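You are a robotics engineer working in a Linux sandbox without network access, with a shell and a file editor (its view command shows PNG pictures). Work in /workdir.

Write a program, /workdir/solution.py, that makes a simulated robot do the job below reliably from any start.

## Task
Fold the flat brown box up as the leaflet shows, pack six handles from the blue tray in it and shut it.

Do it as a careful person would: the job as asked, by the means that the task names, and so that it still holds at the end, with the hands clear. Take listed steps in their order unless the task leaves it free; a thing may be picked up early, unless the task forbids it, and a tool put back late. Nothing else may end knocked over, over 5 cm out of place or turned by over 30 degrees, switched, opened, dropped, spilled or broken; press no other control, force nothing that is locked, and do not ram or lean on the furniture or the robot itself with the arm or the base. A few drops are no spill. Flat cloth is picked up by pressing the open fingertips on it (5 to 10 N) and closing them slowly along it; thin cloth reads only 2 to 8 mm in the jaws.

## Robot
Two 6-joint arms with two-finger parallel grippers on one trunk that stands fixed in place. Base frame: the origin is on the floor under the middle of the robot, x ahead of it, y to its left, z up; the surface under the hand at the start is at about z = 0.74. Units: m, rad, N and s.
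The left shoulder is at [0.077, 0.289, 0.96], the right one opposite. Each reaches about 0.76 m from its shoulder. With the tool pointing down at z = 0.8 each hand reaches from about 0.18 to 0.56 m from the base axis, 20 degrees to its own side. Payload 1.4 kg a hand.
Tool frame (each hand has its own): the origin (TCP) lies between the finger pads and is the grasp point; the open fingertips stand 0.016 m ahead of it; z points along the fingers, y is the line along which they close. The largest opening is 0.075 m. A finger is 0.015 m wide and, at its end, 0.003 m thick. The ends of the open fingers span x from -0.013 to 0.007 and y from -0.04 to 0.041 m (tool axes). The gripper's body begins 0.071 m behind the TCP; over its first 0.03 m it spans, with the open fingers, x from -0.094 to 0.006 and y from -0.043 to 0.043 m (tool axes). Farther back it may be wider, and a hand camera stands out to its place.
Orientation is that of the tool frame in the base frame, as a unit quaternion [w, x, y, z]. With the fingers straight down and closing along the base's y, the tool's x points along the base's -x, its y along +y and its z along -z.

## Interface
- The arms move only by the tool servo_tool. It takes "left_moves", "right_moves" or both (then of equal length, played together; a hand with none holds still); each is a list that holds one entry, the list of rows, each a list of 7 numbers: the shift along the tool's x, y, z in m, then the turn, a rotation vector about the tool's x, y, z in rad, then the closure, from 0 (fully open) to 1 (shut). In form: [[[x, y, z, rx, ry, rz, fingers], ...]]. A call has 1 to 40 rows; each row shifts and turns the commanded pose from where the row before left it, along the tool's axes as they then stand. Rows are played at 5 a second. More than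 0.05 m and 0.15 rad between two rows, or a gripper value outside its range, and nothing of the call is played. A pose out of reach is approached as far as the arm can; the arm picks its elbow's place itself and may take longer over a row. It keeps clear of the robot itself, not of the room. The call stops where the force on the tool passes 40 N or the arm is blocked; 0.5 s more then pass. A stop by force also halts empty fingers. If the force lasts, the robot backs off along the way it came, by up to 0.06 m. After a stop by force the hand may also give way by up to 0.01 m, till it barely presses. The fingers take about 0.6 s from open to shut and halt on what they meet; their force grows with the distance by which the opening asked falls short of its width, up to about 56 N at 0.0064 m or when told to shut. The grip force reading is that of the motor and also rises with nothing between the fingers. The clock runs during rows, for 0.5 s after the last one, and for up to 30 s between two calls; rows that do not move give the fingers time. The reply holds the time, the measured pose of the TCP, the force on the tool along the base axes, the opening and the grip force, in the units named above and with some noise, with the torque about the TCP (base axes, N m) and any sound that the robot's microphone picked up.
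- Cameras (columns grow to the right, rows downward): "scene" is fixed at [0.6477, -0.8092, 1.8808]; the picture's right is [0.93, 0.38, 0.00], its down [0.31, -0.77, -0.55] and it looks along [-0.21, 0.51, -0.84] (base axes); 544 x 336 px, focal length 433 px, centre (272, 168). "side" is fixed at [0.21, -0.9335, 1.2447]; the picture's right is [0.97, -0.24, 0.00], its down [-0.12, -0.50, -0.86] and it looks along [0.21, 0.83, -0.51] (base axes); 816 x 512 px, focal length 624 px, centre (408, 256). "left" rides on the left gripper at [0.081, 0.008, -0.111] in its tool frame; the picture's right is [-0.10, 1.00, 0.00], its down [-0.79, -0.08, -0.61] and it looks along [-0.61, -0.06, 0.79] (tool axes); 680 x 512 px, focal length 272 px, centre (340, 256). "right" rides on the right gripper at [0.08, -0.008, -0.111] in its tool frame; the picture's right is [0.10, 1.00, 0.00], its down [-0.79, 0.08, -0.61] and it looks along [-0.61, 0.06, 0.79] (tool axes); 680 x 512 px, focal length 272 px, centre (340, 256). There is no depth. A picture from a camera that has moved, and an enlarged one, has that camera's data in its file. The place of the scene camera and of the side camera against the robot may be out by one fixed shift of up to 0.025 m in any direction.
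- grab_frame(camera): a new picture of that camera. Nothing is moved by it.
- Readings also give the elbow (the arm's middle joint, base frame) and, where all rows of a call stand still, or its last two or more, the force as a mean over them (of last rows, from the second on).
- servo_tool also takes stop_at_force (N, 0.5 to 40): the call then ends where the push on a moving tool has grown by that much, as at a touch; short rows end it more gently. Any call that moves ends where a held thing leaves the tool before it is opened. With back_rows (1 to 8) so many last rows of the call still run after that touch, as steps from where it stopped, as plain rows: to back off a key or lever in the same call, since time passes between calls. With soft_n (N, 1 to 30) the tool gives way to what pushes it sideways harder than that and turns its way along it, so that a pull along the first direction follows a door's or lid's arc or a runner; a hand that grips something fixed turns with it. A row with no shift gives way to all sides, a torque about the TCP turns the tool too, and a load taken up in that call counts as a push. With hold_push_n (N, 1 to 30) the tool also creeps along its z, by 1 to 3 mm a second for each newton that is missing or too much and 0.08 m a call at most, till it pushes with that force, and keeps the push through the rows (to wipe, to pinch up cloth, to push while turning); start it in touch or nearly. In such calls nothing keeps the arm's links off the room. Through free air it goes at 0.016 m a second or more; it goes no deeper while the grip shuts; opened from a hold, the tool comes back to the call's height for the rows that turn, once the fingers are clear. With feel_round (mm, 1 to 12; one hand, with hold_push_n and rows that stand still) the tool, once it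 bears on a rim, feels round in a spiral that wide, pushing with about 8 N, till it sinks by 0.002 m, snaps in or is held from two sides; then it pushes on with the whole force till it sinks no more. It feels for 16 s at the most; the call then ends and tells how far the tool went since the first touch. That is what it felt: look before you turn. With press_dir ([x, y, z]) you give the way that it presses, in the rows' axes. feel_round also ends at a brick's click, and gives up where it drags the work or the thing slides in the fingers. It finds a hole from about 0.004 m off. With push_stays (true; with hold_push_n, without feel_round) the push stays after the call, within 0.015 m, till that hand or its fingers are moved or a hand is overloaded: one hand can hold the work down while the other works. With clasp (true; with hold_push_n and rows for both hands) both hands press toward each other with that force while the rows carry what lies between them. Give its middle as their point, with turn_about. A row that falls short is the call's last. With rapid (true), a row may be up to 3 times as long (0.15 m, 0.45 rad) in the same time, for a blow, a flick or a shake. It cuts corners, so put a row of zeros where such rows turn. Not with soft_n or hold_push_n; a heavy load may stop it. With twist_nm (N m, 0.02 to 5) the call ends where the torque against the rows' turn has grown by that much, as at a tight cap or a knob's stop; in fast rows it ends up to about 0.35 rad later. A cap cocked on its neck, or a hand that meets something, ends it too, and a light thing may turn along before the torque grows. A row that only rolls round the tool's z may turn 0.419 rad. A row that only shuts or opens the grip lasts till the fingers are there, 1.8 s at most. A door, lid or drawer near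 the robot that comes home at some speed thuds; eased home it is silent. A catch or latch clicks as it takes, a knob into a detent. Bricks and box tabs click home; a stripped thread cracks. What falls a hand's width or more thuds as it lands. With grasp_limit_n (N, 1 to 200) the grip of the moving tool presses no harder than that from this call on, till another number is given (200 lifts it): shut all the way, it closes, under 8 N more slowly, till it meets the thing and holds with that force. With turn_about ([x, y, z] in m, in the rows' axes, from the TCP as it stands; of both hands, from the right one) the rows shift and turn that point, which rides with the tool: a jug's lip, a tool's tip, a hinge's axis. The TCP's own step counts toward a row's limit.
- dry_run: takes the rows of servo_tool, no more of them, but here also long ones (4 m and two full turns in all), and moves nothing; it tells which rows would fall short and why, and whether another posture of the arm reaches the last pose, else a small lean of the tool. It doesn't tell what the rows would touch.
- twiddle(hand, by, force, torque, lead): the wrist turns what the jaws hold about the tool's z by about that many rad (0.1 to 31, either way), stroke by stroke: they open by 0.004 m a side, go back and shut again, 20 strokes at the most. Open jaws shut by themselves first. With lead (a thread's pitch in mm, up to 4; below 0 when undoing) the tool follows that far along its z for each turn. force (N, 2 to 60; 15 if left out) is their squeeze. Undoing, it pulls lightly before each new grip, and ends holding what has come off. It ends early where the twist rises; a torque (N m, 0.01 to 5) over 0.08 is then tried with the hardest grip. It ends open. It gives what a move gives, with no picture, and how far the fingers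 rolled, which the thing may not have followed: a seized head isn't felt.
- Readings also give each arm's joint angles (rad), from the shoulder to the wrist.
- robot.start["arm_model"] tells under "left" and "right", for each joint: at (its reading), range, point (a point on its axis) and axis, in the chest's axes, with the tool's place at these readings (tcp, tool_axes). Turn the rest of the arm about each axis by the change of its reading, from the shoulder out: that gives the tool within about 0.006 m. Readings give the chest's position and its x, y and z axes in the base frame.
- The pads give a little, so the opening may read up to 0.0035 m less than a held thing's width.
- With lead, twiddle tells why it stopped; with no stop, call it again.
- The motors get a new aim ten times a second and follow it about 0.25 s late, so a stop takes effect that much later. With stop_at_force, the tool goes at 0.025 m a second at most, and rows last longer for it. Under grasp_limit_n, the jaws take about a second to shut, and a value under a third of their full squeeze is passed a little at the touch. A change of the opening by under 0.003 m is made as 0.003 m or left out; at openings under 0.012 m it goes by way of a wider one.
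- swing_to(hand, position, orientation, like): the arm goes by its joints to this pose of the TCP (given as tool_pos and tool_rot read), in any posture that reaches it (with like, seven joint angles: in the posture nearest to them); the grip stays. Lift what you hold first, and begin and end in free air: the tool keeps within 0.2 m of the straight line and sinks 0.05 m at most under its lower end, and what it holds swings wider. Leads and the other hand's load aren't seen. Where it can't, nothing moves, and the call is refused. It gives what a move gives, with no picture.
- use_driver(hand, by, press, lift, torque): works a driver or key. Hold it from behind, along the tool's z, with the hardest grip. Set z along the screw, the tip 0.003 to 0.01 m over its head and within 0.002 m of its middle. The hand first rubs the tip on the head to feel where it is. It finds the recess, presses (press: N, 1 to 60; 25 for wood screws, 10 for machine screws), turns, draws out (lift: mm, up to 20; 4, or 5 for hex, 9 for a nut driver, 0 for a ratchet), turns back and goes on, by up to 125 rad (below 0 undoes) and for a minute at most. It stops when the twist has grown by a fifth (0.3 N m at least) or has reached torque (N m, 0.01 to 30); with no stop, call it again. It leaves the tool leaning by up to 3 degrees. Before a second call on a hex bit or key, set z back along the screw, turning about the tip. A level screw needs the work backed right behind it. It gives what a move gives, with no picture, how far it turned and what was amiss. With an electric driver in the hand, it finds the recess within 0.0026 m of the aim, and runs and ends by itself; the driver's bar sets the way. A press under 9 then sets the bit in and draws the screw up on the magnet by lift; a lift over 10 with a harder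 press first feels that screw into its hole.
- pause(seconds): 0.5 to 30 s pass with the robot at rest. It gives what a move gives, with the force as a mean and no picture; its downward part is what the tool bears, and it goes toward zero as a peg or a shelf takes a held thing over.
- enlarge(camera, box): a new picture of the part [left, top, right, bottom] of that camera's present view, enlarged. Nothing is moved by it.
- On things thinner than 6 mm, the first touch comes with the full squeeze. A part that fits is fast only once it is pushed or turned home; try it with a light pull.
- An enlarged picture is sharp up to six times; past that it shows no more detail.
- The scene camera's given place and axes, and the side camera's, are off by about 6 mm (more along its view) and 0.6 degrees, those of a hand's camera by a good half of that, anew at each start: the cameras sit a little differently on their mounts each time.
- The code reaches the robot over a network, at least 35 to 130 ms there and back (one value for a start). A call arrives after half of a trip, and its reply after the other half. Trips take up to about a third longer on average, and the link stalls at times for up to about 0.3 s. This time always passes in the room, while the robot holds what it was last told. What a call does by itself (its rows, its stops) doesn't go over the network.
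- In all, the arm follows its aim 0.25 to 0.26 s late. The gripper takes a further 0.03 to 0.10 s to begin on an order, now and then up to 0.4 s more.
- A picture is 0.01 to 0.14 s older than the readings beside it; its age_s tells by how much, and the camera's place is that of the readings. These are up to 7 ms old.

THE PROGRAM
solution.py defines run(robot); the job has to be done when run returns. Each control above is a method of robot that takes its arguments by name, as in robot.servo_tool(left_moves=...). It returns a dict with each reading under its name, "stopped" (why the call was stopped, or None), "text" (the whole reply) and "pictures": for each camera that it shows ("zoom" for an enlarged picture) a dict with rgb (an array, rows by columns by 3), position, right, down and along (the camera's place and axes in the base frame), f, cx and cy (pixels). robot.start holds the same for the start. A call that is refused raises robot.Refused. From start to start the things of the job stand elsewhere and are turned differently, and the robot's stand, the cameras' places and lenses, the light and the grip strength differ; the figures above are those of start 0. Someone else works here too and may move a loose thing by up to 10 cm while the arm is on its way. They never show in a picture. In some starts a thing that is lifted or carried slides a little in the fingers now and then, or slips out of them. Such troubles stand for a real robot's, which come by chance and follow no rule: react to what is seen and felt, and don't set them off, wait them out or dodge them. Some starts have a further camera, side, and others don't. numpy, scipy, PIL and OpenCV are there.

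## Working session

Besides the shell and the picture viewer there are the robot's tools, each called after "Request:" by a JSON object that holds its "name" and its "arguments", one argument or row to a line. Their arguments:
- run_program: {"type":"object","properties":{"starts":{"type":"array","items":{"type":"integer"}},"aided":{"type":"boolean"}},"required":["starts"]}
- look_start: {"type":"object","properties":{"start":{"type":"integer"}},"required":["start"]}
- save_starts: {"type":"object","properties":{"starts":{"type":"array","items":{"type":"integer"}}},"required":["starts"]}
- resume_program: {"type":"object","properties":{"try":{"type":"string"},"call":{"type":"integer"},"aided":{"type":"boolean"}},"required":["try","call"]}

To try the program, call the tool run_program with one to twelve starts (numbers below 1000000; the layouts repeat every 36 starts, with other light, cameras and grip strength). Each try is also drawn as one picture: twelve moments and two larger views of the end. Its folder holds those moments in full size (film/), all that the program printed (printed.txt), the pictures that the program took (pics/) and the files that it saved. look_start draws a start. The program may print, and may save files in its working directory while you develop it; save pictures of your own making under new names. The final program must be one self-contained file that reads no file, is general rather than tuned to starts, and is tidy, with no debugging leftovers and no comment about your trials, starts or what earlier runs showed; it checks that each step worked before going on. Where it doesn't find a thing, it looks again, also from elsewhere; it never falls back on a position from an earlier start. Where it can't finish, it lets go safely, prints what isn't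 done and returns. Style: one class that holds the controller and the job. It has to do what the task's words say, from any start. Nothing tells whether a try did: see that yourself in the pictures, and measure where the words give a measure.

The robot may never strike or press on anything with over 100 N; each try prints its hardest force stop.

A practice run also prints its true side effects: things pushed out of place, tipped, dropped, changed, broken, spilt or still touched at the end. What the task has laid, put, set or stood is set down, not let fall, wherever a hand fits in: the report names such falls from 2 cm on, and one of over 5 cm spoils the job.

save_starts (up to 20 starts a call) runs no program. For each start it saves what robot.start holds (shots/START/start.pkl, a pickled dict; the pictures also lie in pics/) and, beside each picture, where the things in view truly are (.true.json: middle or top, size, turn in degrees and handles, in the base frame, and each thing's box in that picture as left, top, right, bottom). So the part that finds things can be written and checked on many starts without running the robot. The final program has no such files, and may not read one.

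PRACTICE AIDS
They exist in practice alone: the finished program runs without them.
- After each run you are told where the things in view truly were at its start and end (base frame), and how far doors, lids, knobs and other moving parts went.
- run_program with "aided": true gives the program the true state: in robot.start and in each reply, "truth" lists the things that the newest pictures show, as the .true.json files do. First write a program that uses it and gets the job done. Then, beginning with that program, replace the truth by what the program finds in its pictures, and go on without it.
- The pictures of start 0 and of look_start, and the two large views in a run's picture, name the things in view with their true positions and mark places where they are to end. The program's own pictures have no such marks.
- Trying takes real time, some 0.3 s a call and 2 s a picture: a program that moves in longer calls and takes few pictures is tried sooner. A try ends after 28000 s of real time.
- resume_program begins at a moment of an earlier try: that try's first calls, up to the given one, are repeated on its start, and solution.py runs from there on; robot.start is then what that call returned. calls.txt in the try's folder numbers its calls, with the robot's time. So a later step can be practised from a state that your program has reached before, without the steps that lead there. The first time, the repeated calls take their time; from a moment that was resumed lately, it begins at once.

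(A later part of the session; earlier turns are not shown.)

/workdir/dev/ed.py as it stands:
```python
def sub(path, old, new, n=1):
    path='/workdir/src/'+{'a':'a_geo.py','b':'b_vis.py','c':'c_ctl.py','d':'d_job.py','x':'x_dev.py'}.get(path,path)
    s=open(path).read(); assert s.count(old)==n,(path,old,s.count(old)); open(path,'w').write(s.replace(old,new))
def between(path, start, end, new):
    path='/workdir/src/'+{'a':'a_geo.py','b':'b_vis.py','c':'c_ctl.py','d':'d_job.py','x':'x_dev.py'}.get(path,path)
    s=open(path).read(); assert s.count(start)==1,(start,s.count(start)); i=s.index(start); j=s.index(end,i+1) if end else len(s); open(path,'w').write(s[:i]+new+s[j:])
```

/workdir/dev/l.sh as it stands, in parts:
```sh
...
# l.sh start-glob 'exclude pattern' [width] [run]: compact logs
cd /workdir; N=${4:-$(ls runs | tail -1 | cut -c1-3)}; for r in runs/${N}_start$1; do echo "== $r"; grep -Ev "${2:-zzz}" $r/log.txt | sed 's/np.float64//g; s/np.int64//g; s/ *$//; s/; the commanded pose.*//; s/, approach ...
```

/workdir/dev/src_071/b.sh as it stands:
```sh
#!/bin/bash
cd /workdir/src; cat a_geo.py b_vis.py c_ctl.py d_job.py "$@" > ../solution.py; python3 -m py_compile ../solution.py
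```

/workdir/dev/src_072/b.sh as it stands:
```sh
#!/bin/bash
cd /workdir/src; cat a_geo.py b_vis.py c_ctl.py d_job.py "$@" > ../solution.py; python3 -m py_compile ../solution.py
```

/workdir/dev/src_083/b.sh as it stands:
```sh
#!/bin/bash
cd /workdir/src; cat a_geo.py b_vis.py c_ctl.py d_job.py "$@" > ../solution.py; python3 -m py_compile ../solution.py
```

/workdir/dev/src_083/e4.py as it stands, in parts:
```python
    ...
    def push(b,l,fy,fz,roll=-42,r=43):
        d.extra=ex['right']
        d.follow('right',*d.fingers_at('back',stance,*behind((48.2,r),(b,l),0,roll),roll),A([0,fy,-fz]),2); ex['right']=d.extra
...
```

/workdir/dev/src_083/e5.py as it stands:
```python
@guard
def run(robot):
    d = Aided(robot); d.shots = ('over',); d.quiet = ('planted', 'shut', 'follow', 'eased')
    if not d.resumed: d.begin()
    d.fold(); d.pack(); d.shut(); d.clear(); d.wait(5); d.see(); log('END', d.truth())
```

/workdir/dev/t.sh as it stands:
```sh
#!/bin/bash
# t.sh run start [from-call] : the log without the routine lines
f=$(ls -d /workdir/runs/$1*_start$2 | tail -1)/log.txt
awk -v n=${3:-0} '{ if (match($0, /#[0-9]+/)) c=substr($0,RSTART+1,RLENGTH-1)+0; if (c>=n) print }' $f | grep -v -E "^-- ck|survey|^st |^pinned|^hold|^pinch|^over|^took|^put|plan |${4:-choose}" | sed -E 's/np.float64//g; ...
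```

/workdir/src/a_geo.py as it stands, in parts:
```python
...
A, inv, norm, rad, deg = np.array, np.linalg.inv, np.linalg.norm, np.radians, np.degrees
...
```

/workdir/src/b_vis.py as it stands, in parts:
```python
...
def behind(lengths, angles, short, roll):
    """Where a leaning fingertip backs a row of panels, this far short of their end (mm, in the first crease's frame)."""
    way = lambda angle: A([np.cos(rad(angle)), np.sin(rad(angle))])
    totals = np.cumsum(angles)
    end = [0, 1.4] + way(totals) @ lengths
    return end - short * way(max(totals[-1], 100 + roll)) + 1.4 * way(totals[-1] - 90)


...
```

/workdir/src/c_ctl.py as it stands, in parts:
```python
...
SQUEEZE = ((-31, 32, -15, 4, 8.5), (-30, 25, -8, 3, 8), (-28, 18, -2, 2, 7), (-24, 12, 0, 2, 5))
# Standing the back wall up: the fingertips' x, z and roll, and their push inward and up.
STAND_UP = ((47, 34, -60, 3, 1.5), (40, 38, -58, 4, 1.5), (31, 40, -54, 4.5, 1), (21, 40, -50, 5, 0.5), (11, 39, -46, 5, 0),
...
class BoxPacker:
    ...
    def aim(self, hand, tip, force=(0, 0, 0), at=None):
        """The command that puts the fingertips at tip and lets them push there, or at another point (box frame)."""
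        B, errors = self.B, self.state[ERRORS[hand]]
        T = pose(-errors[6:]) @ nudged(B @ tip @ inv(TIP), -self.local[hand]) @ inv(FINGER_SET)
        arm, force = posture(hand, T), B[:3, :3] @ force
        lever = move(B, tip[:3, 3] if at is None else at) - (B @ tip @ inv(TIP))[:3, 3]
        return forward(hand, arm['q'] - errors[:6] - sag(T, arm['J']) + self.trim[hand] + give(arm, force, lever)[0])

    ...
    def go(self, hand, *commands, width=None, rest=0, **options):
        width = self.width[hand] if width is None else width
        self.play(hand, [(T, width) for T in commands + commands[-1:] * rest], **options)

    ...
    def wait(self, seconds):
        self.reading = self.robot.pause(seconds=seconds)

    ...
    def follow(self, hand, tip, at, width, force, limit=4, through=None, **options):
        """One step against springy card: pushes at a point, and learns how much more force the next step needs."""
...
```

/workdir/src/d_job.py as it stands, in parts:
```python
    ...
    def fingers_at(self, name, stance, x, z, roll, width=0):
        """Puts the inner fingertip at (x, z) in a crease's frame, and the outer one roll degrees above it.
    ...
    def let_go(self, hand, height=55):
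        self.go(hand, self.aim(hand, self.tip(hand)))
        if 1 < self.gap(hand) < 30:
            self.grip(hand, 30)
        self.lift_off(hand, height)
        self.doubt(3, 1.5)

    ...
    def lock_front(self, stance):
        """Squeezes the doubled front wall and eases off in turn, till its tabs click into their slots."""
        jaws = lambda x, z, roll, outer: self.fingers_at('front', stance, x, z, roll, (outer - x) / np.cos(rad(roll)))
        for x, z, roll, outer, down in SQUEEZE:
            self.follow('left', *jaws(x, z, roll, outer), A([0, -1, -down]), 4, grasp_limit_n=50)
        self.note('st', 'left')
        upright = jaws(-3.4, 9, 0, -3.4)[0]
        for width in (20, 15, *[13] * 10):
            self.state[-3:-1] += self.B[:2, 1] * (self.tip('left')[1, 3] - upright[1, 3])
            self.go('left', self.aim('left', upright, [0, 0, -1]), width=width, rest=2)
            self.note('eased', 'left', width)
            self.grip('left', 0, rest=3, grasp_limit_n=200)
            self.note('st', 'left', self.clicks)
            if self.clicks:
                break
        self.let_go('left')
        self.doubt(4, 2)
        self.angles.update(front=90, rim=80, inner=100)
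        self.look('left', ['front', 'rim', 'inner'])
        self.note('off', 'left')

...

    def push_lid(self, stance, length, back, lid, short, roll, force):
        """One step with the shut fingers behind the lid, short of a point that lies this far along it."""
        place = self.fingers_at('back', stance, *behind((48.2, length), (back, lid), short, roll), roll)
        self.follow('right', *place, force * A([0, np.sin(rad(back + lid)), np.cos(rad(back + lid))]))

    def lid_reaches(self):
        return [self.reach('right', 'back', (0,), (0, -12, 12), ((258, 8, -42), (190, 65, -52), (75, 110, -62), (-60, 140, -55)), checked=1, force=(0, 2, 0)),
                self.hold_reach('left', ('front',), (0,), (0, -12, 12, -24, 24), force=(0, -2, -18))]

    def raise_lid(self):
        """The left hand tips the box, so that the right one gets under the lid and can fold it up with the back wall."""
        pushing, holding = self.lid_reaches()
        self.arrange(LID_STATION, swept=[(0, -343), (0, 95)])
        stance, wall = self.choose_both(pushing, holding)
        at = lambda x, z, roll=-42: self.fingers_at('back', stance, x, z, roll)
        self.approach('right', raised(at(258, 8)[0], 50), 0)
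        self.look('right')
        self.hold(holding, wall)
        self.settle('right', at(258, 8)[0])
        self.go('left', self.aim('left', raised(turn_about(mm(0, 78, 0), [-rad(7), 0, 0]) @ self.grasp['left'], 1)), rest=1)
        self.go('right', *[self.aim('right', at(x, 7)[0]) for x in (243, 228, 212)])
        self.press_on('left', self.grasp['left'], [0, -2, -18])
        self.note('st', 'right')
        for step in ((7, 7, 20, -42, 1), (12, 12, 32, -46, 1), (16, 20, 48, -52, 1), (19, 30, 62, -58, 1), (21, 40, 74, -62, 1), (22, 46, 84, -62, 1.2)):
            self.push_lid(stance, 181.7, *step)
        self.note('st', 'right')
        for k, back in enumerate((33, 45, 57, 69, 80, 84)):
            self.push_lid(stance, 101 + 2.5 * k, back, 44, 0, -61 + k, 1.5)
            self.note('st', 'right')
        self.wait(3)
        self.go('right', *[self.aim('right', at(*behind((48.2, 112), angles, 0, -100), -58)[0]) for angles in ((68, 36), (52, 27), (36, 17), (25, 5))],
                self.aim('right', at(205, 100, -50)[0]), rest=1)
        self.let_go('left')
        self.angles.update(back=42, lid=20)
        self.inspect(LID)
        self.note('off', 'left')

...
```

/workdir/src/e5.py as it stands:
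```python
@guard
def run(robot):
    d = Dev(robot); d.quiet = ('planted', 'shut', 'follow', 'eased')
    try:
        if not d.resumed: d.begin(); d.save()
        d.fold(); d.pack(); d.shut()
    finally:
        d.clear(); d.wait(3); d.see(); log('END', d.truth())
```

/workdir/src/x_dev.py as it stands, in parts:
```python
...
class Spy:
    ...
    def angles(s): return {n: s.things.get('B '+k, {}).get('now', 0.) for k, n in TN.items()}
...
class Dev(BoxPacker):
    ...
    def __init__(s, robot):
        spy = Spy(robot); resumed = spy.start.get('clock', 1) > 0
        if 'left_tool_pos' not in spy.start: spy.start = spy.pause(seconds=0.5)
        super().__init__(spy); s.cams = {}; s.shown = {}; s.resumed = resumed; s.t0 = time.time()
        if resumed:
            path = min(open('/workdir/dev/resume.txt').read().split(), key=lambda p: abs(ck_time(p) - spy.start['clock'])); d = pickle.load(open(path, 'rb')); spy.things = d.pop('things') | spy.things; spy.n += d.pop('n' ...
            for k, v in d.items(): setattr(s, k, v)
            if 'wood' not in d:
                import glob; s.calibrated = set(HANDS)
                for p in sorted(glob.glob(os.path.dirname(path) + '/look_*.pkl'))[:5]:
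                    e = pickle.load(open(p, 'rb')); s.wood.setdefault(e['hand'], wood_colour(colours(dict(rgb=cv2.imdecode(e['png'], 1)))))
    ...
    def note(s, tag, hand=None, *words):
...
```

```bash
cd /workdir; for s in 0 3 19 5; do echo == $s; awk '/\(0, -284\)/{exit} /258|raise/{f=1} {print}' runs/083_start$s/log.txt | grep -n -E "back=|lid=" | head -12 | sed 's/np.float64//g' | cut -c1-150; done
```

```text
== 0
113:off     l #420 [-3 59 71|-3 88 72] F -1 1 -0 gap 29.7 g 0 box 404 -127 -25 t0 back=91 lid=27
127:over    r #445 far wing [69 -139 135|67 -140 135] F -1 0 0 gap 2.4 g 35 box 404 -127 -25 t0 back=36 fw=118
134:over    r #465 far wing [62 -137 104|61 -139 103] F 1 1 -1 gap 2.2 g 35 box 404 -128 -24 t0 back=39 lid=24 fw=150
142:over    r #485 near wing [-58 -160 130|-59 -158 131] F -0 -1 0 gap 2.4 g 34 box 404 -128 -24 t0 back=34 lid=28 flap=-2 nw=149
143:off     r #491 near wing [-71 -141 177|-97 -141 177] F -1 -1 -0 gap 25.4 g 0 box 404 -128 -24 t0 lid=25 nw=87
== 3
100:off     l #376 [-2 58 71|-2 88 71] F -1 1 -0 gap 29.6 g 0 box 393 -158 -25 t0 rim=83 inner=96 back=90 lid=23
111:over    r #399 far wing [71 -146 134|70 -147 134] F 1 0 1 gap 2.0 g 51 box 394 -159 -25 t0 back=39 lid=22 fw=118
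126:off     r #447 near wing [-115 -174 170|-96 -160 178] F 1 0 -1 gap 25.2 g 0 box 394 -159 -25 t0 back=35 flap=-11 nw=50
== 19
101:off     l #385 [-2 55 69|-2 85 69] F -0 -0 -1 gap 29.6 g 0 box 417 -114 -26 t0 back=90 lid=26
113:over    r #410 far wing [66 -144 134|65 -146 133] F 0 2 0 gap 2.0 g 37 box 417 -114 -25 t0 back=37 flap=-4 fw=128
114:off     r #416 far wing [102 -161 172|78 -156 175] F 0 0 -1 gap 25.2 g 0 box 417 -114 -25 t0 back=38 lid=25 flap=-1 fw=74
121:off     r #438 far wing [94 -127 150|69 -126 150] F 1 -1 -1 gap 25.2 g 0 box 417 -114 -25 t0 lid=22 fw=88
== 5
88:off     l #351 [-2 55 72|-2 85 73] F -1 -1 -1 gap 29.6 g 0 box 416 -117 -27 t0 back=13 lid=129
100:off     r #391 carried [ 412. -110.  -27.] [100 -1 69|70 -1 69] F -2 -3 -0 gap 30.0 g 0 box 412 -111 -27 t0 back=1 lid=44
108:off     l #430 [-1 59 73|-0 89 73] F 0 -0 -1 gap 29.6 g 0 box 416 -106 -27 t0 rim=83 inner=96 back=11 lid=130
```

View /workdir/runs/084_start5/film.png

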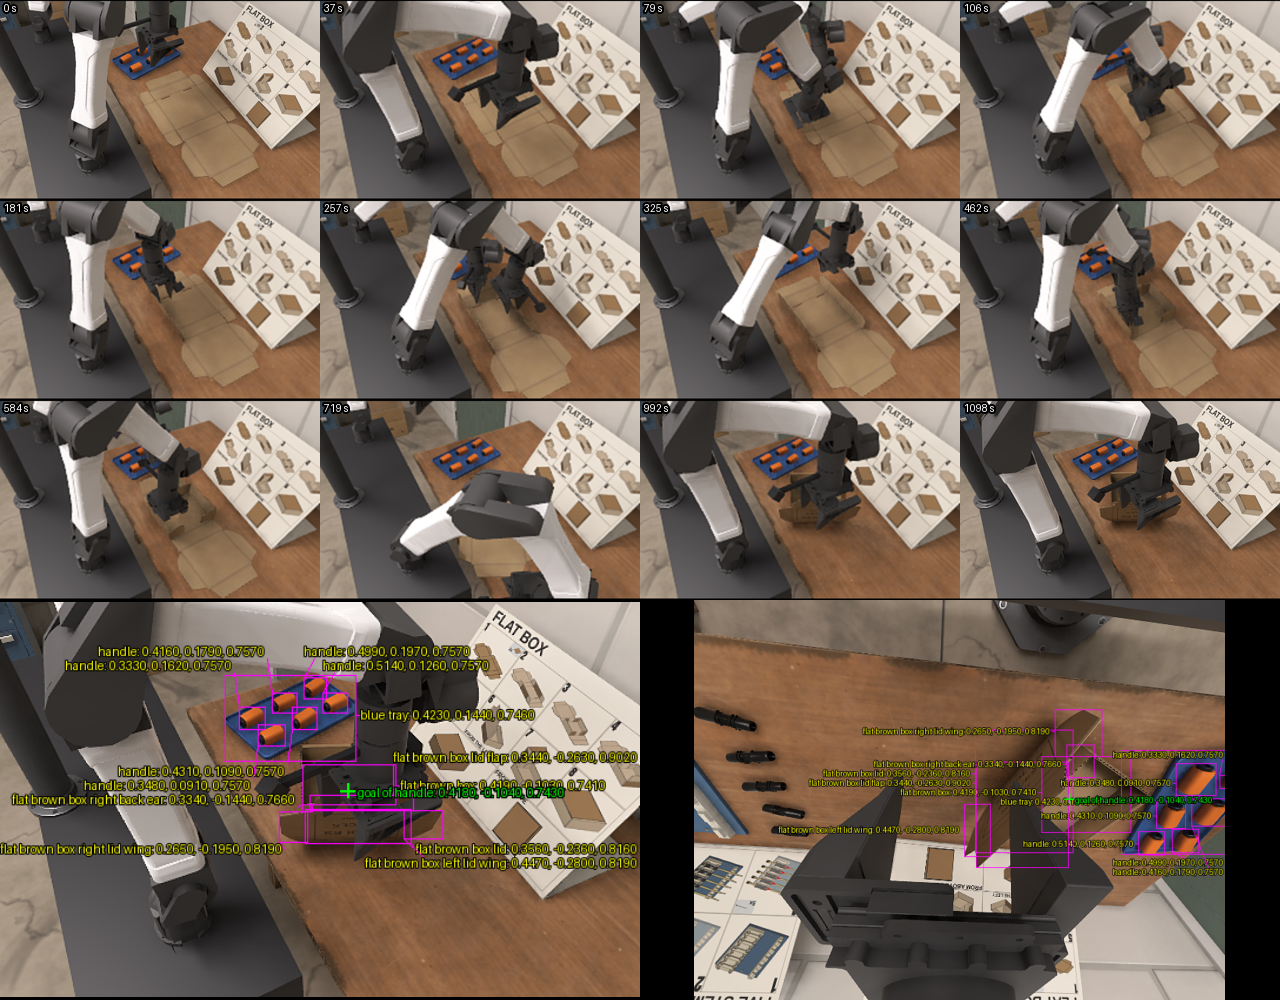

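```bash
cd /workdir; sed -n '345,372p' runs/084_start5/calls.txt | cut -c1-140; ls runs/084_start5/film; cat runs/084_start5/printed.txt | tail -5; ls runs/084_start5 | grep -v -E "pkl|png"
```

```text
345 728.2 s servo_tool
346 729.2 s servo_tool
347 730.8 s servo_tool
348 731.9 s servo_tool
349 733.5 s servo_tool
350 734.5 s servo_tool
351 735.5 s servo_tool
352 736.8 s servo_tool
353 738.2 s servo_tool
354 739.4 s servo_tool
355 740.5 s servo_tool
356 741.5 s servo_tool
357 742.7 s servo_tool
358 743.8 s servo_tool
359 744.8 s servo_tool
360 745.8 s servo_tool
361 746.8 s servo_tool
362 747.9 s servo_tool
363 748.9 s servo_tool
364 749.9 s servo_tool
365 750.9 s servo_tool
366 751.9 s servo_tool
367 755.5 s pause
368 758.4 s servo_tool
369 759.6 s servo_tool
370 760.6 s servo_tool
371 762.0 s servo_tool
372 766.3 s servo_tool
00_0s.png
01_37s.png
02_79s.png
03_106s.png
04_181s.png
05_257s.png
06_325s.png
07_462s.png
08_584s.png
09_719s.png
10_992s.png
11_1098s.png
calls.txt
film
log.txt
pics
printed.txt
solution.py
```

```bash
cd /workdir; cat > src/e8.py <<'EOF'
@guard
def run(robot):
    d = Dev(robot); d.quiet = ('planted', 'shut', 'eased'); d.shots = ('follow',); d.dump = False
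    d.raise_lid()
EOF
bash src/b.sh x_dev.py e8.py; echo /workdir/runs/084_start5/ck_329.pkl > dev/resume.txt
```

```text
(no output)
```

Request:
{"name": "resume_program", "arguments": {
  "try": "084_start5",
  "call": 329,
  "aided": true
}}

```text
start 5: the program ran to its end; ended at 778 s after 60 calls; force stops 0; side effects: none; picture: runs/085_start5/film.png
truly, at the start (base frame, m): flat brown box middle [0.43, -0.17, 0.741], turned 180.0 degrees; handle middle [0.514, 0.126, 0.757], turned -80.0 degrees; flat brown box inside top [0.43, -0.172, 0.743], turned 180.0 degrees; handle middle [0.333, 0.162, 0.757], turned -74.0 degrees; handle middle [0.499, 0.197, 0.757], turned -70.0 degrees; handle middle [0.416, 0.179, 0.757], turned -81.0 degrees; handle middle [0.431, 0.109, 0.757], turned -73.0 degrees; handle middle [0.348, 0.091, 0.757], turned -84.0 degrees; flat brown box right front ear middle [0.32, -0.067, 0.741], turned to -0.0 degrees (shut 90.0, open 0.0); flat brown box right side middle [0.319, -0.17, 0.741], turned to 0.0 degrees (shut 90.0, open 0.0); flat brown box front wall middle [0.43, -0.069, 0.741], turned to -0.0 degrees (shut 90.0, open 0.0); flat brown box wall top middle [0.43, -0.042, 0.741], turned to -0.0 degrees (shut 90.0, open 0.0); flat brown box inner wall middle [0.43, -0.015, 0.741], turned to 0.0 degrees (shut 90.0, open 0.0); flat brown box right back ear middle [0.319, -0.27, 0.741], turned to 0.0 degrees (shut 90.0, open 0.0); flat brown box back wall middle [0.43, -0.271, 0.741], turned to -0.0 degrees (shut 90.0, open 0.0); flat brown box left front ear middle [0.541, -0.068, 0.741], turned to -0.0 degrees (shut 90.0, open 0.0)
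truly, at the end (base frame, m): flat brown box middle [0.412, -0.114, 0.741], turned 154.0 degrees; handle middle [0.514, 0.126, 0.757], turned -80.0 degrees; flat brown box inside top [0.412, -0.115, 0.743], turned 154.0 degrees; handle middle [0.333, 0.162, 0.757], turned -74.0 degrees; handle middle [0.499, 0.197, 0.757], turned -70.0 degrees; handle middle [0.416, 0.179, 0.757], turned -81.0 degrees; handle middle [0.431, 0.109, 0.757], turned -73.0 degrees; handle middle [0.348, 0.091, 0.757], turned -84.0 degrees; flat brown box lid flap middle [0.328, -0.284, 0.896], turned to 1.2 degrees (shut 90.0, open 0.0); flat brown box lid middle [0.344, -0.251, 0.813], turned to 58.8 degrees (shut 90.0, open 0.0); flat brown box right lid wing middle [0.254, -0.208, 0.816], turned to 0.1 degrees (shut 90.0, open 0.0); flat brown box wall top middle [0.445, -0.048, 0.79], turned to 81.9 degrees (shut 90.0, open 0.0); flat brown box right front ear middle [0.393, -0.022, 0.766], turned to 89.6 degrees (shut 90.0, open 0.0); flat brown box left lid wing middle [0.434, -0.297, 0.816], turned to 0.1 degrees (shut 90.0, open 0.0); flat brown box front wall middle [0.447, -0.045, 0.766], turned to 89.4 degrees (shut 90.0, open 0.0); flat brown box inner wall middle [0.443, -0.051, 0.767], turned to 97.2 degrees (shut 90.0, open 0.0)
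truly, parts that move: flat brown box right front ear turns from 90 (shut) to 0 (open) degrees: -0 at the start, -9.4 to 156.5 on the way, 89.6 at the end; flat brown box right side turns from 90 (shut) to 0 (open) degrees: 0 at the start, 0 to 140.8 on the way, 88.9 at the end; flat brown box front wall turns from 90 (shut) to 0 (open) degrees: -0 at the start, -0 to 91.2 on the way, 89.4 at the end; flat brown box wall top turns from 90 (shut) to 0 (open) degrees: -0 at the start, -0.2 to 98.8 on the way, 81.9 at the end; flat brown box inner wall turns from 90 (shut) to 0 (open) degrees: 0 at the start, 0 to 108.8 on the way, 97.2 at the end; flat brown box right back ear turns from 90 (shut) to 0 (open) degrees: 0 at the start, -9.7 to 156.7 on the way, 91 at the end; flat brown box back wall turns from 90 (shut) to 0 (open) degrees: -0 at the start, -1.2 to 7.2 on the way, 7.2 at the end; flat brown box left front ear turns from 90 (shut) to 0 (open) degrees: -0 at the start, -0.8 to 146.6 on the way, 89.6 at the end
```

```bash
cd /workdir; sed 's/np.float64//g' runs/085_start5/log.txt | cut -c1-170; ls runs/085_start5/pics | tr '\n' ' '
```

```text
   survey  0.23
   choose right (0, -1, -12) room 0.45 free 8 apart 33 share 1.00
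   choose left ('front', 0, 1, -24) room 0.51 free 39 apart 33 share 0.99
hold    l #346 [-1 69 19|-1 78 19] F -3 2 -1 gap 8.8 g 50 
st      r #353 [-2 -291 5] F 0 -1 -1  
follow  r #356 [0.  0.2 1. ] [ 2. -0.  2.] [-2 -290 33] F -0 -1 -2  box 412 -114 -26 t0 front=90 rim=82 inner=99 back=7 lid=6 fs=89 ns=89 ffe=90 nfe=90 fbe=91 nbe=91
follow  r #358 [0.3 0.1 1.5] [ 2. 11.  3.] [-2 -282 57] F 1 -6 1  box 412 -114 -26 t0 back=9 lid=11
follow  r #360 [0.4 3.  0.4] [-3. -1. -3.] [3 -237 89] F 1 -4 1  box 412 -113 -26 t0 lid=28 flap=4
follow  r #362 [-0.2  2.9 -0.4] [-1. -3.  1.] [1 -198 106] F 3 -1 -2  box 413 -113 -26 t0 back=13 lid=38 flap=2
follow  r #364 [-0.1  1.   0.6] [-1.  1.  1.] [1 -176 112] F -1 -1 1  box 413 -113 -26 t0 back=16 lid=44
follow  r #366 [-0.2  1.7  0.4] [1. 1. 2.] [-1 -160 109] F 1 -2 -0  box 413 -113 -26 t0 lid=52
st      r #366 [-1 -160 109] F 1 -2 -0  
follow  r #368 [-0.   1.9  0.6] [ 1. -1.  0.] [-1 -140 127] F 2 -2 -0  box 413 -113 -26 t0 back=24 lid=55
st      r #368 [-1 -140 127] F 2 -2 -0  
follow  r #370 [0.1 1.2 0.5] [-1.  0. -0.] [1 -114 141] F -1 -1 1  box 412 -113 -26 t0 lid=68
st      r #370 [1 -114 141] F -1 -1 1  
follow  r #372 [-0.1  1.6 -0.1] [-0.  0.  0.] [0 -84 147] F 0 -2 0  box 412 -113 -26 t0 lid=82
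st      r #372 [0 -84 147] F 0 -2 0  
follow  r #374 [-0.1  1.5 -0.4] [1. 1. 1.] [-1 -54 147] F -1 -2 0  box 412 -113 -26 t0 lid=95
st      r #374 [-1 -54 147] F -1 -2 0  
follow  r #376 [ 0.   1.7 -0.7] [1. 1. 3.] [-1 -25 140] F -1 -1 -1  box 412 -113 -26 t0 lid=106
st      r #376 [-1 -25 140] F -1 -1 -1  
follow  r #378 [ 0.2  1.5 -0.4] [-0.  0.  0.] [0 -13 140] F -1 -2 -1  box 412 -113 -26 t0 back=21 lid=110
st      r #378 [0 -13 140] F -1 -2 -1  
   seen #389 l sh 0.82 good 222 moved 1 4 1 err 0 -3 -0.3 | back 9 lid 56 flap 5
off     l #389 [-87 148 203|-21 186 203] F -1 0 -1 gap 75.2 g 0 box 412 -114 -26 t0 inner=97 back=7 lid=59
371_left.json 371_left.png 374_right.json 374_right.png 376_right.json 376_right.png 378_right.json 378_right.png 380_left.json 380_left.png 383_right.json 383_right.png 386_left.json 386_left.png 398_scene.json 398_scene.png 399_zoom.json 399_zoom.png 401_zoom.json 401_zoom.png 403_zoom.json 403_zoom.png 405_zoom.json 405_zoom.png 407_zoom.json 407_zoom.png 409_zoom.json 409_zoom.png 411_zoom.json 411_zoom.png 413_zoom.json 413_zoom.png 415_zoom.json 415_zoom.png 417_zoom.json 417_zoom.png 419_zoom.json 419_zoom.png 421_zoom.json 421_zoom.png 429_right.json 429_right.png 433_left.json 433_left.png 
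```

```bash
cd /workdir; python3 - <<'EOF'
import sys; sys.path.insert(0,'/workdir/dev')
from ed import *
between('d', "        for step in ((7, 7, 20, -42, 1)", "        self.let_go('left')\n        self.angles.update(back=42", '''        for step in SLIDE_UNDER:
            self.push_lid(stance, *step)
        self.note('st', 'right')
        for back in (27, 39, 51, 63, 74, 84, 86):
            self.push_lid(stance, back, 50, 28, back / 5 - 66, 3, 22)
        self.wait(3)
        self.go('right', *[self.aim('right', at(x, z, -52)[0]) for x, z in ((5, 66), (30, 58), (60, 48), (110, 60), (170, 90), (215, 120))], rest=1)
''')
between('d', "    def push_lid(", "    def lid_reaches", '''    def push_lid(self, stance, back, lid, length, roll, force, slant=0):
        """One step with the shut fingers behind the lid, this far from its crease; a slanted push also draws it outward."""
        place, way = self.fingers_at('back', stance, *behind((48.2, length), (back, lid), 0, roll), roll), rad(back + lid - slant)
        self.follow('right', *place, force * A([0, np.sin(way), np.cos(way)]))

''')
sub('c', "# Standing the back wall up:", '''# Sliding down under the lid to its crease: the back wall's and the lid's angle, the length left, the roll and the push.
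SLIDE_UNDER = ((7, 7, 162, -42, 1), (10, 14, 150, -46, 1), (12, 24, 134, -52, 1), (14, 35, 120, -58, 1), (16, 45, 108, -62, 1),
               (16, 52, 95, -62, 1), (15, 55, 77, -62, 1), (14, 56, 58, -62, 1.6), (13, 56, 42, -62, 2), (14, 52, 28, -62, 2.5))
# Standing the back wall up:''')
EOF
sed -n '/def raise_lid/,/def open_lid/p' src/d_job.py; cat dev/ed.py; bash src/b.sh x_dev.py e8.py
```

```text
    def raise_lid(self):
        """The left hand tips the box, so that the right one gets under the lid and can fold it up with the back wall."""
        pushing, holding = self.lid_reaches()
        self.arrange(LID_STATION, swept=[(0, -343), (0, 95)])
        stance, wall = self.choose_both(pushing, holding)
        at = lambda x, z, roll=-42: self.fingers_at('back', stance, x, z, roll)
        self.approach('right', raised(at(258, 8)[0], 50), 0)
        self.look('right')
        self.hold(holding, wall)
        self.settle('right', at(258, 8)[0])
        self.go('left', self.aim('left', raised(turn_about(mm(0, 78, 0), [-rad(7), 0, 0]) @ self.grasp['left'], 1)), rest=1)
        self.go('right', *[self.aim('right', at(x, 7)[0]) for x in (243, 228, 212)])
        self.press_on('left', self.grasp['left'], [0, -2, -18])
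        self.note('st', 'right')
        for step in SLIDE_UNDER:
            self.push_lid(stance, *step)
        self.note('st', 'right')
        for back in (27, 39, 51, 63, 74, 84, 86):
            self.push_lid(stance, back, 50, 28, back / 5 - 66, 3, 22)
        self.wait(3)
        self.go('right', *[self.aim('right', at(x, z, -52)[0]) for x, z in ((5, 66), (30, 58), (60, 48), (110, 60), (170, 90), (215, 120))], rest=1)
        self.let_go('left')
        self.angles.update(back=42, lid=20)
        self.inspect(LID)
        self.note('off', 'left')

    def open_lid(self):
def sub(path, old, new, n=1):
    path='/workdir/src/'+{'a':'a_geo.py','b':'b_vis.py','c':'c_ctl.py','d':'d_job.py','x':'x_dev.py'}.get(path,path)
    s=open(path).read(); assert s.count(old)==n,(path,old,s.count(old)); open(path,'w').write(s.replace(old,new))
def between(path, start, end, new):
    path='/workdir/src/'+{'a':'a_geo.py','b':'b_vis.py','c':'c_ctl.py','d':'d_job.py','x':'x_dev.py'}.get(path,path)
    s=open(path).read(); assert s.count(start)==1,(start,s.count(start)); i=s.index(start); j=s.index(end,i+1) if end else len(s); open(path,'w').write(s[:i]+new+s[j:])
```

```bash
cd /workdir; python3 - <<'EOF'
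import sys; sys.path.insert(0,'/workdir/dev')
from ed import *
between('d', "    def push_lid(", "    def lid_reaches", '''    def push_lid(self, stance, back, lid, short, roll, force, slant=0):
        """One step with the shut fingers behind the lid, short of the flap's end; a slanted push also draws it outward."""
        place, way = self.fingers_at('back', stance, *behind((48.2, 181.7), (back, lid), short, roll), roll), rad(back + lid - slant)
        self.follow('right', *place, force * A([0, np.sin(way), np.cos(way)]))

''')
sub('d', "back, 50, 28, back / 5 - 66, 3, 22)", "back, 50, 154, back / 5 - 66, 3, 22)")
between('c', "# Sliding down under the lid", "# Standing the back wall up:", '''# Sliding down under the lid to its crease: the back wall's and the lid's angle, the way gone, the roll and the push.
SLIDE_UNDER = ((7, 7, 20, -42, 1), (10, 14, 32, -46, 1), (12, 24, 48, -52, 1), (14, 35, 62, -58, 1), (16, 45, 74, -62, 1),
               (16, 52, 86, -62, 1), (15, 55, 104, -62, 1), (14, 56, 123, -62, 1.6), (13, 56, 140, -62, 2), (14, 52, 154, -62, 2.5))
''')
EOF
bash src/b.sh x_dev.py e8.py
```

```text
(no output)
```

Request:
{"name": "resume_program", "arguments": {
  "try": "084_start5",
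  "call": 329,
  "aided": true
}}

```text
start 5: the program ran to its end; ended at 785 s after 71 calls; force stops 0; side effects: none; picture: runs/086_start5/film.png
truly, at the start (base frame, m): flat brown box middle [0.43, -0.17, 0.741], turned 180.0 degrees; handle middle [0.514, 0.126, 0.757], turned -80.0 degrees; flat brown box inside top [0.43, -0.172, 0.743], turned 180.0 degrees; handle middle [0.333, 0.162, 0.757], turned -74.0 degrees; handle middle [0.499, 0.197, 0.757], turned -70.0 degrees; handle middle [0.416, 0.179, 0.757], turned -81.0 degrees; handle middle [0.431, 0.109, 0.757], turned -73.0 degrees; handle middle [0.348, 0.091, 0.757], turned -84.0 degrees; flat brown box right front ear middle [0.32, -0.067, 0.741], turned to -0.0 degrees (shut 90.0, open 0.0); flat brown box right side middle [0.319, -0.17, 0.741], turned to 0.0 degrees (shut 90.0, open 0.0); flat brown box front wall middle [0.43, -0.069, 0.741], turned to -0.0 degrees (shut 90.0, open 0.0); flat brown box wall top middle [0.43, -0.042, 0.741], turned to -0.0 degrees (shut 90.0, open 0.0); flat brown box inner wall middle [0.43, -0.015, 0.741], turned to 0.0 degrees (shut 90.0, open 0.0); flat brown box right back ear middle [0.319, -0.27, 0.741], turned to 0.0 degrees (shut 90.0, open 0.0); flat brown box back wall middle [0.43, -0.271, 0.741], turned to -0.0 degrees (shut 90.0, open 0.0); flat brown box left front ear middle [0.541, -0.068, 0.741], turned to -0.0 degrees (shut 90.0, open 0.0)
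truly, at the end (base frame, m): flat brown box middle [0.412, -0.114, 0.741], turned 153.0 degrees; handle middle [0.514, 0.126, 0.757], turned -80.0 degrees; flat brown box inside top [0.411, -0.116, 0.743], turned 153.0 degrees; handle middle [0.333, 0.162, 0.757], turned -74.0 degrees; handle middle [0.499, 0.197, 0.757], turned -70.0 degrees; handle middle [0.416, 0.179, 0.757], turned -81.0 degrees; handle middle [0.431, 0.109, 0.757], turned -73.0 degrees; handle middle [0.348, 0.091, 0.757], turned -84.0 degrees; flat brown box lid flap middle [0.329, -0.279, 0.918], turned to 1.0 degrees (shut 90.0, open 0.0); flat brown box lid middle [0.347, -0.244, 0.836], turned to 25.5 degrees (shut 90.0, open 0.0); flat brown box right lid wing middle [0.256, -0.2, 0.839], turned to 0.1 degrees (shut 90.0, open 0.0); flat brown box wall top middle [0.445, -0.049, 0.79], turned to 81.9 degrees (shut 90.0, open 0.0); flat brown box left lid wing middle [0.435, -0.29, 0.839], turned to 0.1 degrees (shut 90.0, open 0.0); flat brown box right front ear middle [0.394, -0.023, 0.766], turned to 89.6 degrees (shut 90.0, open 0.0); flat brown box front wall middle [0.447, -0.046, 0.766], turned to 89.4 degrees (shut 90.0, open 0.0); flat brown box inner wall middle [0.444, -0.052, 0.767], turned to 97.2 degrees (shut 90.0, open 0.0)
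truly, parts that move: flat brown box right front ear turns from 90 (shut) to 0 (open) degrees: -0 at the start, -0 to 90 on the way, 89.6 at the end; flat brown box right side turns from 90 (shut) to 0 (open) degrees: 0 at the start, 0 to 88.9 on the way, 88.9 at the end; flat brown box front wall turns from 90 (shut) to 0 (open) degrees: -0 at the start, -0 to 90.5 on the way, 89.4 at the end; flat brown box wall top turns from 90 (shut) to 0 (open) degrees: -0 at the start, -0 to 81.9 on the way, 81.9 at the end; flat brown box inner wall turns from 90 (shut) to 0 (open) degrees: 0 at the start, 0 to 99.1 on the way, 97.2 at the end; flat brown box right back ear turns from 90 (shut) to 0 (open) degrees: 0 at the start, 0 to 91.1 on the way, 91 at the end; flat brown box back wall turns from 90 (shut) to 0 (open) degrees: -0 at the start, -0.1 to 81.9 on the way, 38.6 at the end; flat brown box left front ear turns from 90 (shut) to 0 (open) degrees: -0 at the start, -0 to 90 on the way, 89.6 at the end
```

```bash
cd /workdir; sed 's/np.float64//g' runs/086_start5/log.txt | cut -c1-150
```

```text
   survey  0.23
   choose right (0, -1, -12) room 0.45 free 7 apart 33 share 1.00
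   choose left ('front', 0, 1, -24) room 0.51 free 39 apart 33 share 0.99
hold    l #347 [-2 70 19|-2 79 19] F 2 -1 -0 gap 8.8 g 50 
st      r #354 [-2 -291 6] F 1 -0 -1  
follow  r #357 [0.  0.2 1. ] [ 3. -0. -0.] [-3 -290 35] F -1 0 -0  box 412 -115 -27 t0 front=90 rim=82 inner=99 back=8 lid=6 fs=89 ns=89 ffe=90 nfe=90
follow  r #359 [0.3 0.3 1. ] [ 2. 11.  3.] [-2 -282 55] F -1 -6 0  box 412 -115 -27 t0 lid=10
follow  r #361 [0.4 3.1 0.1] [-2. -1. -4.] [2 -239 87] F 1 -3 -1  box 412 -114 -27 t0 lid=28 flap=4
follow  r #363 [-0.1  3.4 -1. ] [-0. -3.  0.] [0 -200 103] F 1 -2 -1  box 412 -114 -27 t0 back=14 lid=37
follow  r #365 [ 0.   1.6 -0.1] [0. 2. 2.] [-0 -179 107] F -0 -2 -1  box 412 -114 -27 t0 back=16 lid=42 flap=1
follow  r #367 [-0.   2.2 -0.1] [1. 1. 1.] [-1 -161 103] F 1 -1 -1  box 412 -114 -27 t0 lid=50
follow  r #369 [0.1 2.  0.1] [-0.  1. -2.] [0 -152 89] F -0 -2 1  box 412 -114 -27 t0 back=14 lid=53
follow  r #371 [-0.   3.5 -0.3] [-1.  0. -2.] [1 -145 71] F -0 -2 1  box 412 -114 -27 t0 lid=55
follow  r #373 [-0.2  4.  -0.5] [-1. -0. -2.] [1 -140 54] F -0 -2 0  box 412 -114 -27 t0 back=10
follow  r #375 [-0.3  4.4 -0.5] [-0. -1. -2.] [0 -135 41] F 1 -3 -0  box 412 -114 -27 t0 lid=52
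st      r #375 [0 -135 41] F 1 -3 -0  
follow  r #377 [-0.3  4.1  0.2] [ 1. -0.  1.] [-1 -127 50] F 0 -3 -2  box 412 -114 -27 t1 back=20
follow  r #379 [-0.1  3.9  0.2] [ 1. -0. -1.] [-1 -116 61] F -3 -3 1  box 412 -114 -27 t1 back=32
follow  r #381 [ 0.   3.7 -0.3] [-1. -2. -1.] [1 -101 69] F 1 -3 -1  box 412 -114 -27 t0 back=45
follow  r #383 [-0.   3.1 -0.7] [ 2. -0.  2.] [-2 -89 70] F 1 -2 0  box 412 -114 -27 t0 back=57 lid=49
follow  r #385 [ 0.2  2.6 -0.7] [0. 0. 1.] [-0 -76 72] F -0 -2 1  box 412 -114 -27 t0 back=69 lid=48
follow  r #387 [ 0.2  2.3 -0.9] [ 0. -1. -0.] [-0 -62 72] F 0 -2 0  box 412 -114 -27 t0 back=80
follow  r #389 [ 0.3  2.  -0.9] [ 1. -0. -1.] [-1 -61 71] F -0 -1 1  box 412 -114 -27 t0 back=82
   seen #400 l sh 0.85 good 230 moved 2 4 0 err -0 -3 0.4 | back 39 lid 25 flap 5
off     l #400 [-89 147 202|-25 185 202] F -1 -0 0 gap 75.2 g 0 box 412 -114 -27 t0 inner=97 back=38 lid=26
```

```bash
cd /workdir; bash src/b.sh x_dev.py e5.py; (for i in $(seq 6); do sleep 60; top -b -n 1 | head -12 | tail -10 | cut -c1-100; done > /tmp/top.txt 2>&1 &)
```

```text
(no output)
```

Request:
{"name": "resume_program", "arguments": {
  "try": "084_start5",
  "call": 329,
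  "aided": true
}}

```text
start 5: the program ran to its end; ended at 1610 s after 401 calls; force stops 0; side effects: none; picture: runs/087_start5/film.png
truly, at the start (base frame, m): flat brown box middle [0.43, -0.17, 0.741], turned 180.0 degrees; handle middle [0.514, 0.126, 0.757], turned -80.0 degrees; flat brown box inside top [0.43, -0.172, 0.743], turned 180.0 degrees; handle middle [0.333, 0.162, 0.757], turned -74.0 degrees; handle middle [0.499, 0.197, 0.757], turned -70.0 degrees; handle middle [0.416, 0.179, 0.757], turned -81.0 degrees; handle middle [0.431, 0.109, 0.757], turned -73.0 degrees; handle middle [0.348, 0.091, 0.757], turned -84.0 degrees; flat brown box right front ear middle [0.32, -0.067, 0.741], turned to -0.0 degrees (shut 90.0, open 0.0); flat brown box right side middle [0.319, -0.17, 0.741], turned to 0.0 degrees (shut 90.0, open 0.0); flat brown box front wall middle [0.43, -0.069, 0.741], turned to -0.0 degrees (shut 90.0, open 0.0); flat brown box wall top middle [0.43, -0.042, 0.741], turned to -0.0 degrees (shut 90.0, open 0.0); flat brown box inner wall middle [0.43, -0.015, 0.741], turned to 0.0 degrees (shut 90.0, open 0.0); flat brown box right back ear middle [0.319, -0.27, 0.741], turned to 0.0 degrees (shut 90.0, open 0.0); flat brown box back wall middle [0.43, -0.271, 0.741], turned to -0.0 degrees (shut 90.0, open 0.0); flat brown box left front ear middle [0.541, -0.068, 0.741], turned to -0.0 degrees (shut 90.0, open 0.0)
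truly, at the end (base frame, m): flat brown box middle [0.433, -0.07, 0.741], turned 155.0 degrees; handle middle [0.448, -0.119, 0.756], turned -117.0 degrees; flat brown box inside top [0.433, -0.071, 0.743], turned 155.0 degrees; handle middle [0.477, -0.051, 0.756], turned -115.0 degrees; handle middle [0.465, -0.085, 0.756], turned -114.0 degrees; handle middle [0.381, -0.09, 0.756], turned -113.0 degrees; handle middle [0.415, -0.022, 0.756], turned -115.0 degrees; handle middle [0.395, -0.055, 0.756], turned -112.0 degrees; flat brown box lid flap middle [0.382, -0.181, 0.932], turned to 55.8 degrees (shut 90.0, open 0.0); flat brown box lid middle [0.382, -0.181, 0.848], turned to 30.6 degrees (shut 90.0, open 0.0); flat brown box right lid wing middle [0.315, -0.13, 0.854], turned to 90.5 degrees (shut 90.0, open 0.0); flat brown box left lid wing middle [0.464, -0.2, 0.854], turned to 87.4 degrees (shut 90.0, open 0.0); flat brown box back wall middle [0.394, -0.154, 0.76], turned to 48.4 degrees (shut 90.0, open 0.0); blue tray middle [0.423, 0.144, 0.746], turned -78.0 degrees; flat brown box right back ear middle [0.348, -0.11, 0.766], turned to 91.7 degrees (shut 90.0, open 0.0); flat brown box left back ear middle [0.457, -0.161, 0.766], turned to 91.7 degrees (shut 90.0, open 0.0)
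truly, parts that move: flat brown box right front ear turns from 90 (shut) to 0 (open) degrees: -0 at the start, -0 to 90 on the way, 89.6 at the end; flat brown box right side turns from 90 (shut) to 0 (open) degrees: 0 at the start, 0 to 88.9 on the way, 88.9 at the end; flat brown box front wall turns from 90 (shut) to 0 (open) degrees: -0 at the start, -0 to 90.5 on the way, 89.4 at the end; flat brown box wall top turns from 90 (shut) to 0 (open) degrees: -0 at the start, -0 to 83.4 on the way, 83.4 at the end; flat brown box inner wall turns from 90 (shut) to 0 (open) degrees: 0 at the start, 0 to 99.2 on the way, 95.6 at the end; flat brown box right back ear turns from 90 (shut) to 0 (open) degrees: 0 at the start, 0 to 93.3 on the way, 91.7 at the end; flat brown box back wall turns from 90 (shut) to 0 (open) degrees: -0 at the start, -0.1 to 90.7 on the way, 48.4 at the end; flat brown box left front ear turns from 90 (shut) to 0 (open) degrees: -0 at the start, -0 to 90 on the way, 89.6 at the end
```

```bash
cd /workdir; W=170 bash dev/t.sh 087 5; tail -20 /tmp/top.txt
```

```text
   seen #382 l sh 0.85 good 238 moved 2 5 1 err -0 -3 0.2 | back 41 lid 11 flap 1
off     l #382 box 413 -113 -26 t0 front=90 rim=82 inner=97 back=42 lid=10 fs=89 ns=89 ffe=90 nfe=90 fbe=91 nbe=91
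off     r #404 far wing box 413 -114 -26 t0 fw=68
off     r #427 far wing box 413 -113 -26 t0 fw=88
   tight  right -3
off     r #449 near wing box 412 -113 -26 t0 back=39 nw=91
off     r #471 flap box 412 -114 -26 t0 back=36 flap=56
   inside 
   inside  [ 38. -40.  -4.]
   inside  [ 38. -40.  -4.] [35. 33.  0.]
   inside  [ 39. -40.  -2.] [39. -2. -0.] [35. 33. -3.]
   inside  [-33. -42.   1.] [ 36. -40.  -1.] [37. -2.  2.] [32. 33. -0.]
   inside  [-34. -42.   3.] [-34.  35.   2.] [ 36. -40.  -3.] [33. 33. -1.] [38. -2.  2.]
   tight  right 2
   NOTE 580 right hand  (row 25: the arm would meet the other arm; short by 0.032 m and 0.035 rad)
   lost  out of reach
   seen #587 l sh 0.86 good 238 moved 2 -0 -0 err 0 -2 -0.0 |
   inside  [-34. -42.   2.] [-33.  34.   0.] [ 37. -40.  -3.] [37. -2.  0.] [34. 33. -0.]
   tight  right 4
   NOTE 597 right hand  (row 25: the arm would meet the other arm; short by 0.019 m and 0.017 rad)
   lost  out of reach
   seen #604 l sh 0.86 good 235 moved 2 -1 -0 err 0 -2 -0.1 |
   inside  [-35. -42.   2.] [-34.  34.   0.] [ 37. -40.  -3.] [37. -2.  1.] [34. 33.  0.]
   tight  right 2
   NOTE 614 right hand  (row 25: the arm would meet the other arm; short by 0.016 m and 0.017 rad)
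   lost  out of reach
   seen #621 l sh 0.85 good 233 moved 2 -0 -0 err 0 -2 -0.0 |
   inside  [-34. -42.   2.] [-33.  34.   0.] [ 37. -40.  -4.] [37. -2.  2.] [34. 33. -1.]
   tight  right 3
   NOTE 631 right hand  (row 25: the arm would meet the other arm; short by 0.023 m and 0.017 rad)
   lost  out of reach
   seen #638 l sh 0.83 good 230 moved 1 -0 -0 err 0 -2 -0.0 |
   inside  [-34. -42.   2.] [-34.  34.   0.] [ 37. -40.  -4.] [37. -2.  2.] [34. 33. -3.]
   inside  [-34. -42.   2.] [-36.  -4.   2.] [-34.  34.   0.] [ 37. -40.  -2.] [38. -2.  1.] [33. 33. -3.]
   lost  the lid does not come down
   seen #726 l sh 0.63 good 117 moved -9 12 90 err -14 -6 90.3 lid 108(31) flap -4(56) | back 67 lid 108 flap -4
END box 433 -70 -25 t0 rim=83 inner=96 back=48 lid=31
%Cpu(s):  0.0 us,  0.0 sy,  0.0 ni,100.0 id,  0.0 wa,  0.0 hi,  0.0 si,  0.0 st 
MiB Mem :   3984.7 total,   3676.9 free,    364.3 used,    135.0 buff/cache     
MiB Swap:      0.0 total,      0.0 free,      0.0 used.   3620.4 avail Mem 

  PID USER      PR  NI    VIRT    RES    SHR S  %CPU  %MEM     TIME+ COMMAND
    1 root      10 -10   65152  13588   9144 S   0.0   0.3   1:42.81 process_a+
    2 root      20   0       0      0      0 S   0.0   0.0   0:00.04 kthreadd
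    3 root      20   0       0      0      0 S   0.0   0.0   0:00.00 pool_work+
    4 root       0 -20       0      0      0 I   0.0   0.0   0:00.00 kworker/R+
    5 root       0 -20       0      0      0 I   0.0   0.0   0:00.00 kworker/R+
%Cpu(s):  0.0 us,  2.4 sy,  0.0 ni, 97.6 id,  0.0 wa,  0.0 hi,  0.0 si,  0.0 st 
MiB Mem :   3984.7 total,   3662.1 free,    382.6 used,    127.9 buff/cache     
MiB Swap:      0.0 total,      0.0 free,      0.0 used.   3602.1 avail Mem 

  PID USER      PR  NI    VIRT    RES    SHR S  %CPU  %MEM     TIME+ COMMAND
    1 root      10 -10   65152  13588   9144 S   0.0   0.3   1:42.87 process_a+
    2 root      20   0       0      0      0 S   0.0   0.0   0:00.04 kthreadd
    3 root      20   0       0      0      0 S   0.0   0.0   0:00.00 pool_work+
    4 root       0 -20       0      0      0 I   0.0   0.0   0:00.00 kworker/R+
    5 root       0 -20       0      0      0 I   0.0   0.0   0:00.00 kworker/R+
```

```bash
cd /workdir; awk '/#4(49|71)/{f=1} f' runs/087_start5/log.txt | sed 's/np.float64//g; s/np.int64//g' | grep -v -E "^-- ck|inside|NOTE|seen #[56]" | cut -c1-170 | awk 'NR>8'
```

```text
took    r #484 [-135 146 11|-149 168 11] F 0 0 0 gap 26.4 g 21 
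put     r #490 [38 -53 11|38 -27 11] F 1 -0 1 gap 26.4 g 22 
   plan  [0.416 0.181 0.757 0.224] (37, 36) ((0.3492838635634534), 'left', ((0.2235987755982988), 0, 24), 24)
took    l #503 [-116 257 13|-131 278 13] F -1 0 1 gap 26.0 g 21 
put     l #510 [39 22 15|39 48 15] F 1 -0 0 gap 26.0 g 21 
   plan  [0.431 0.11  0.757 0.174] (37, -2) ((0.38087890601892394), 'right', ((0.17359877559829878), 12, 24), 24)
took    r #522 [-64 204 12|-87 217 12] F -1 0 1 gap 26.0 g 22 
put     r #528 [38 -15 13|38 11 13] F 0 0 1 gap 25.6 g 21 
   plan  [0.5   0.198 0.757 0.224] (-37, -40) (0.43999999999999995, 'left', ((0.2235987755982988), 0, 24), 24)
took    l #541 [-50 310 14|-67 330 14] F 2 1 -1 gap 26.0 g 22 
put     l #547 [-34 -54 15|-34 -28 15] F 1 -2 2 gap 26.0 g 22 
   plan  [0.514 0.128 0.757 0.024] (-37, 36) (0.47, 'left', ((0.023598775598298788), 0, 12), 12)
took    l #561 [-5 253 13|-19 276 13] F 0 -0 0 gap 26.4 g 22 
put     l #568 [-34 22 16|-34 48 16] F 1 0 2 gap 25.6 g 22 
   plan  [0.332 0.163 0.757 0.309] (-37, -2) (0.43999999999999995, 'right', ((0.3089969389957472), 0, 24), 24)
   tight  right 2
   lost  out of reach
   plan  [0.333 0.162 0.757 0.274] (-37, -2) (0.43999999999999995, 'right', ((0.2735987755982988), 0, 24), 24)
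   tight  right 4
   lost  out of reach
   plan  [0.333 0.162 0.757 0.263] (-37, -2) (0.43999999999999995, 'right', ((0.2632006122008506), 0, 24), 24)
   tight  right 2
   lost  out of reach
   plan  [0.333 0.162 0.757 0.288] (-37, -2) (0.43999999999999995, 'right', ((0.28820061220085064), 0, 24), 24)
   tight  right 3
   lost  out of reach
   plan  [0.334 0.162 0.757 0.263] (-37, -2) (0.43999999999999995, 'left', ((0.2632006122008506), 0, 24), 24)
took    l #652 [-182 208 12|-198 228 12] F 0 0 0 gap 26.4 g 22 
put     l #657 [-34 -16 12|-34 10 12] F 1 0 1 gap 26.4 g 22 
   choose right (0, -1, 0) room 0.49 free 23 apart 59 share 1.00
   choose left (0, 1, -12) room 0.35 free 47 apart 59 share 1.00
pinned  l #669 [-1 74 45] F 2 1 13  
st      r #678 [-0 -75 46] F -0 -6 8  
st      r #684 [-2 -80 37|-2 -29 72] F -0 -2 0 gap 61.6 g 0 
st      r #687 89 59 -12 [-4 -90 38|-4 -39 73] F -0 -2 1 gap 61.6 g 0 
pinned  l #693 [-2 83 35] F 1 0 4  
st      r #696 [-2 -81 37|-2 -30 72] F -0 -2 1 gap 61.6 g 0 
st      r #699 89 59 -13 [-4 -91 37|-3 -40 72] F -1 -2 2 gap 61.6 g 0 
pinned  l #703 [-22 93 -1] F -4 -2 4  
st      r #706 [-2 -81 38|-2 -30 72] F -3 -2 4 gap 61.6 g 0 
st      r #709 89 59 -15 [-4 -92 38|-3 -41 72] F -2 -2 2 gap 61.6 g 0 
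pinned  l #713 [-20 94 -1] F -0 -0 3  
   lost  the lid does not come down
   seen #726 l sh 0.63 good 117 moved -9 12 90 err -14 -6 90.3 lid 108(31) flap -4(56) | back 67 lid 108 flap -4
END box 433 -70 -25 t0 rim=83 inner=96 back=48 lid=31
```

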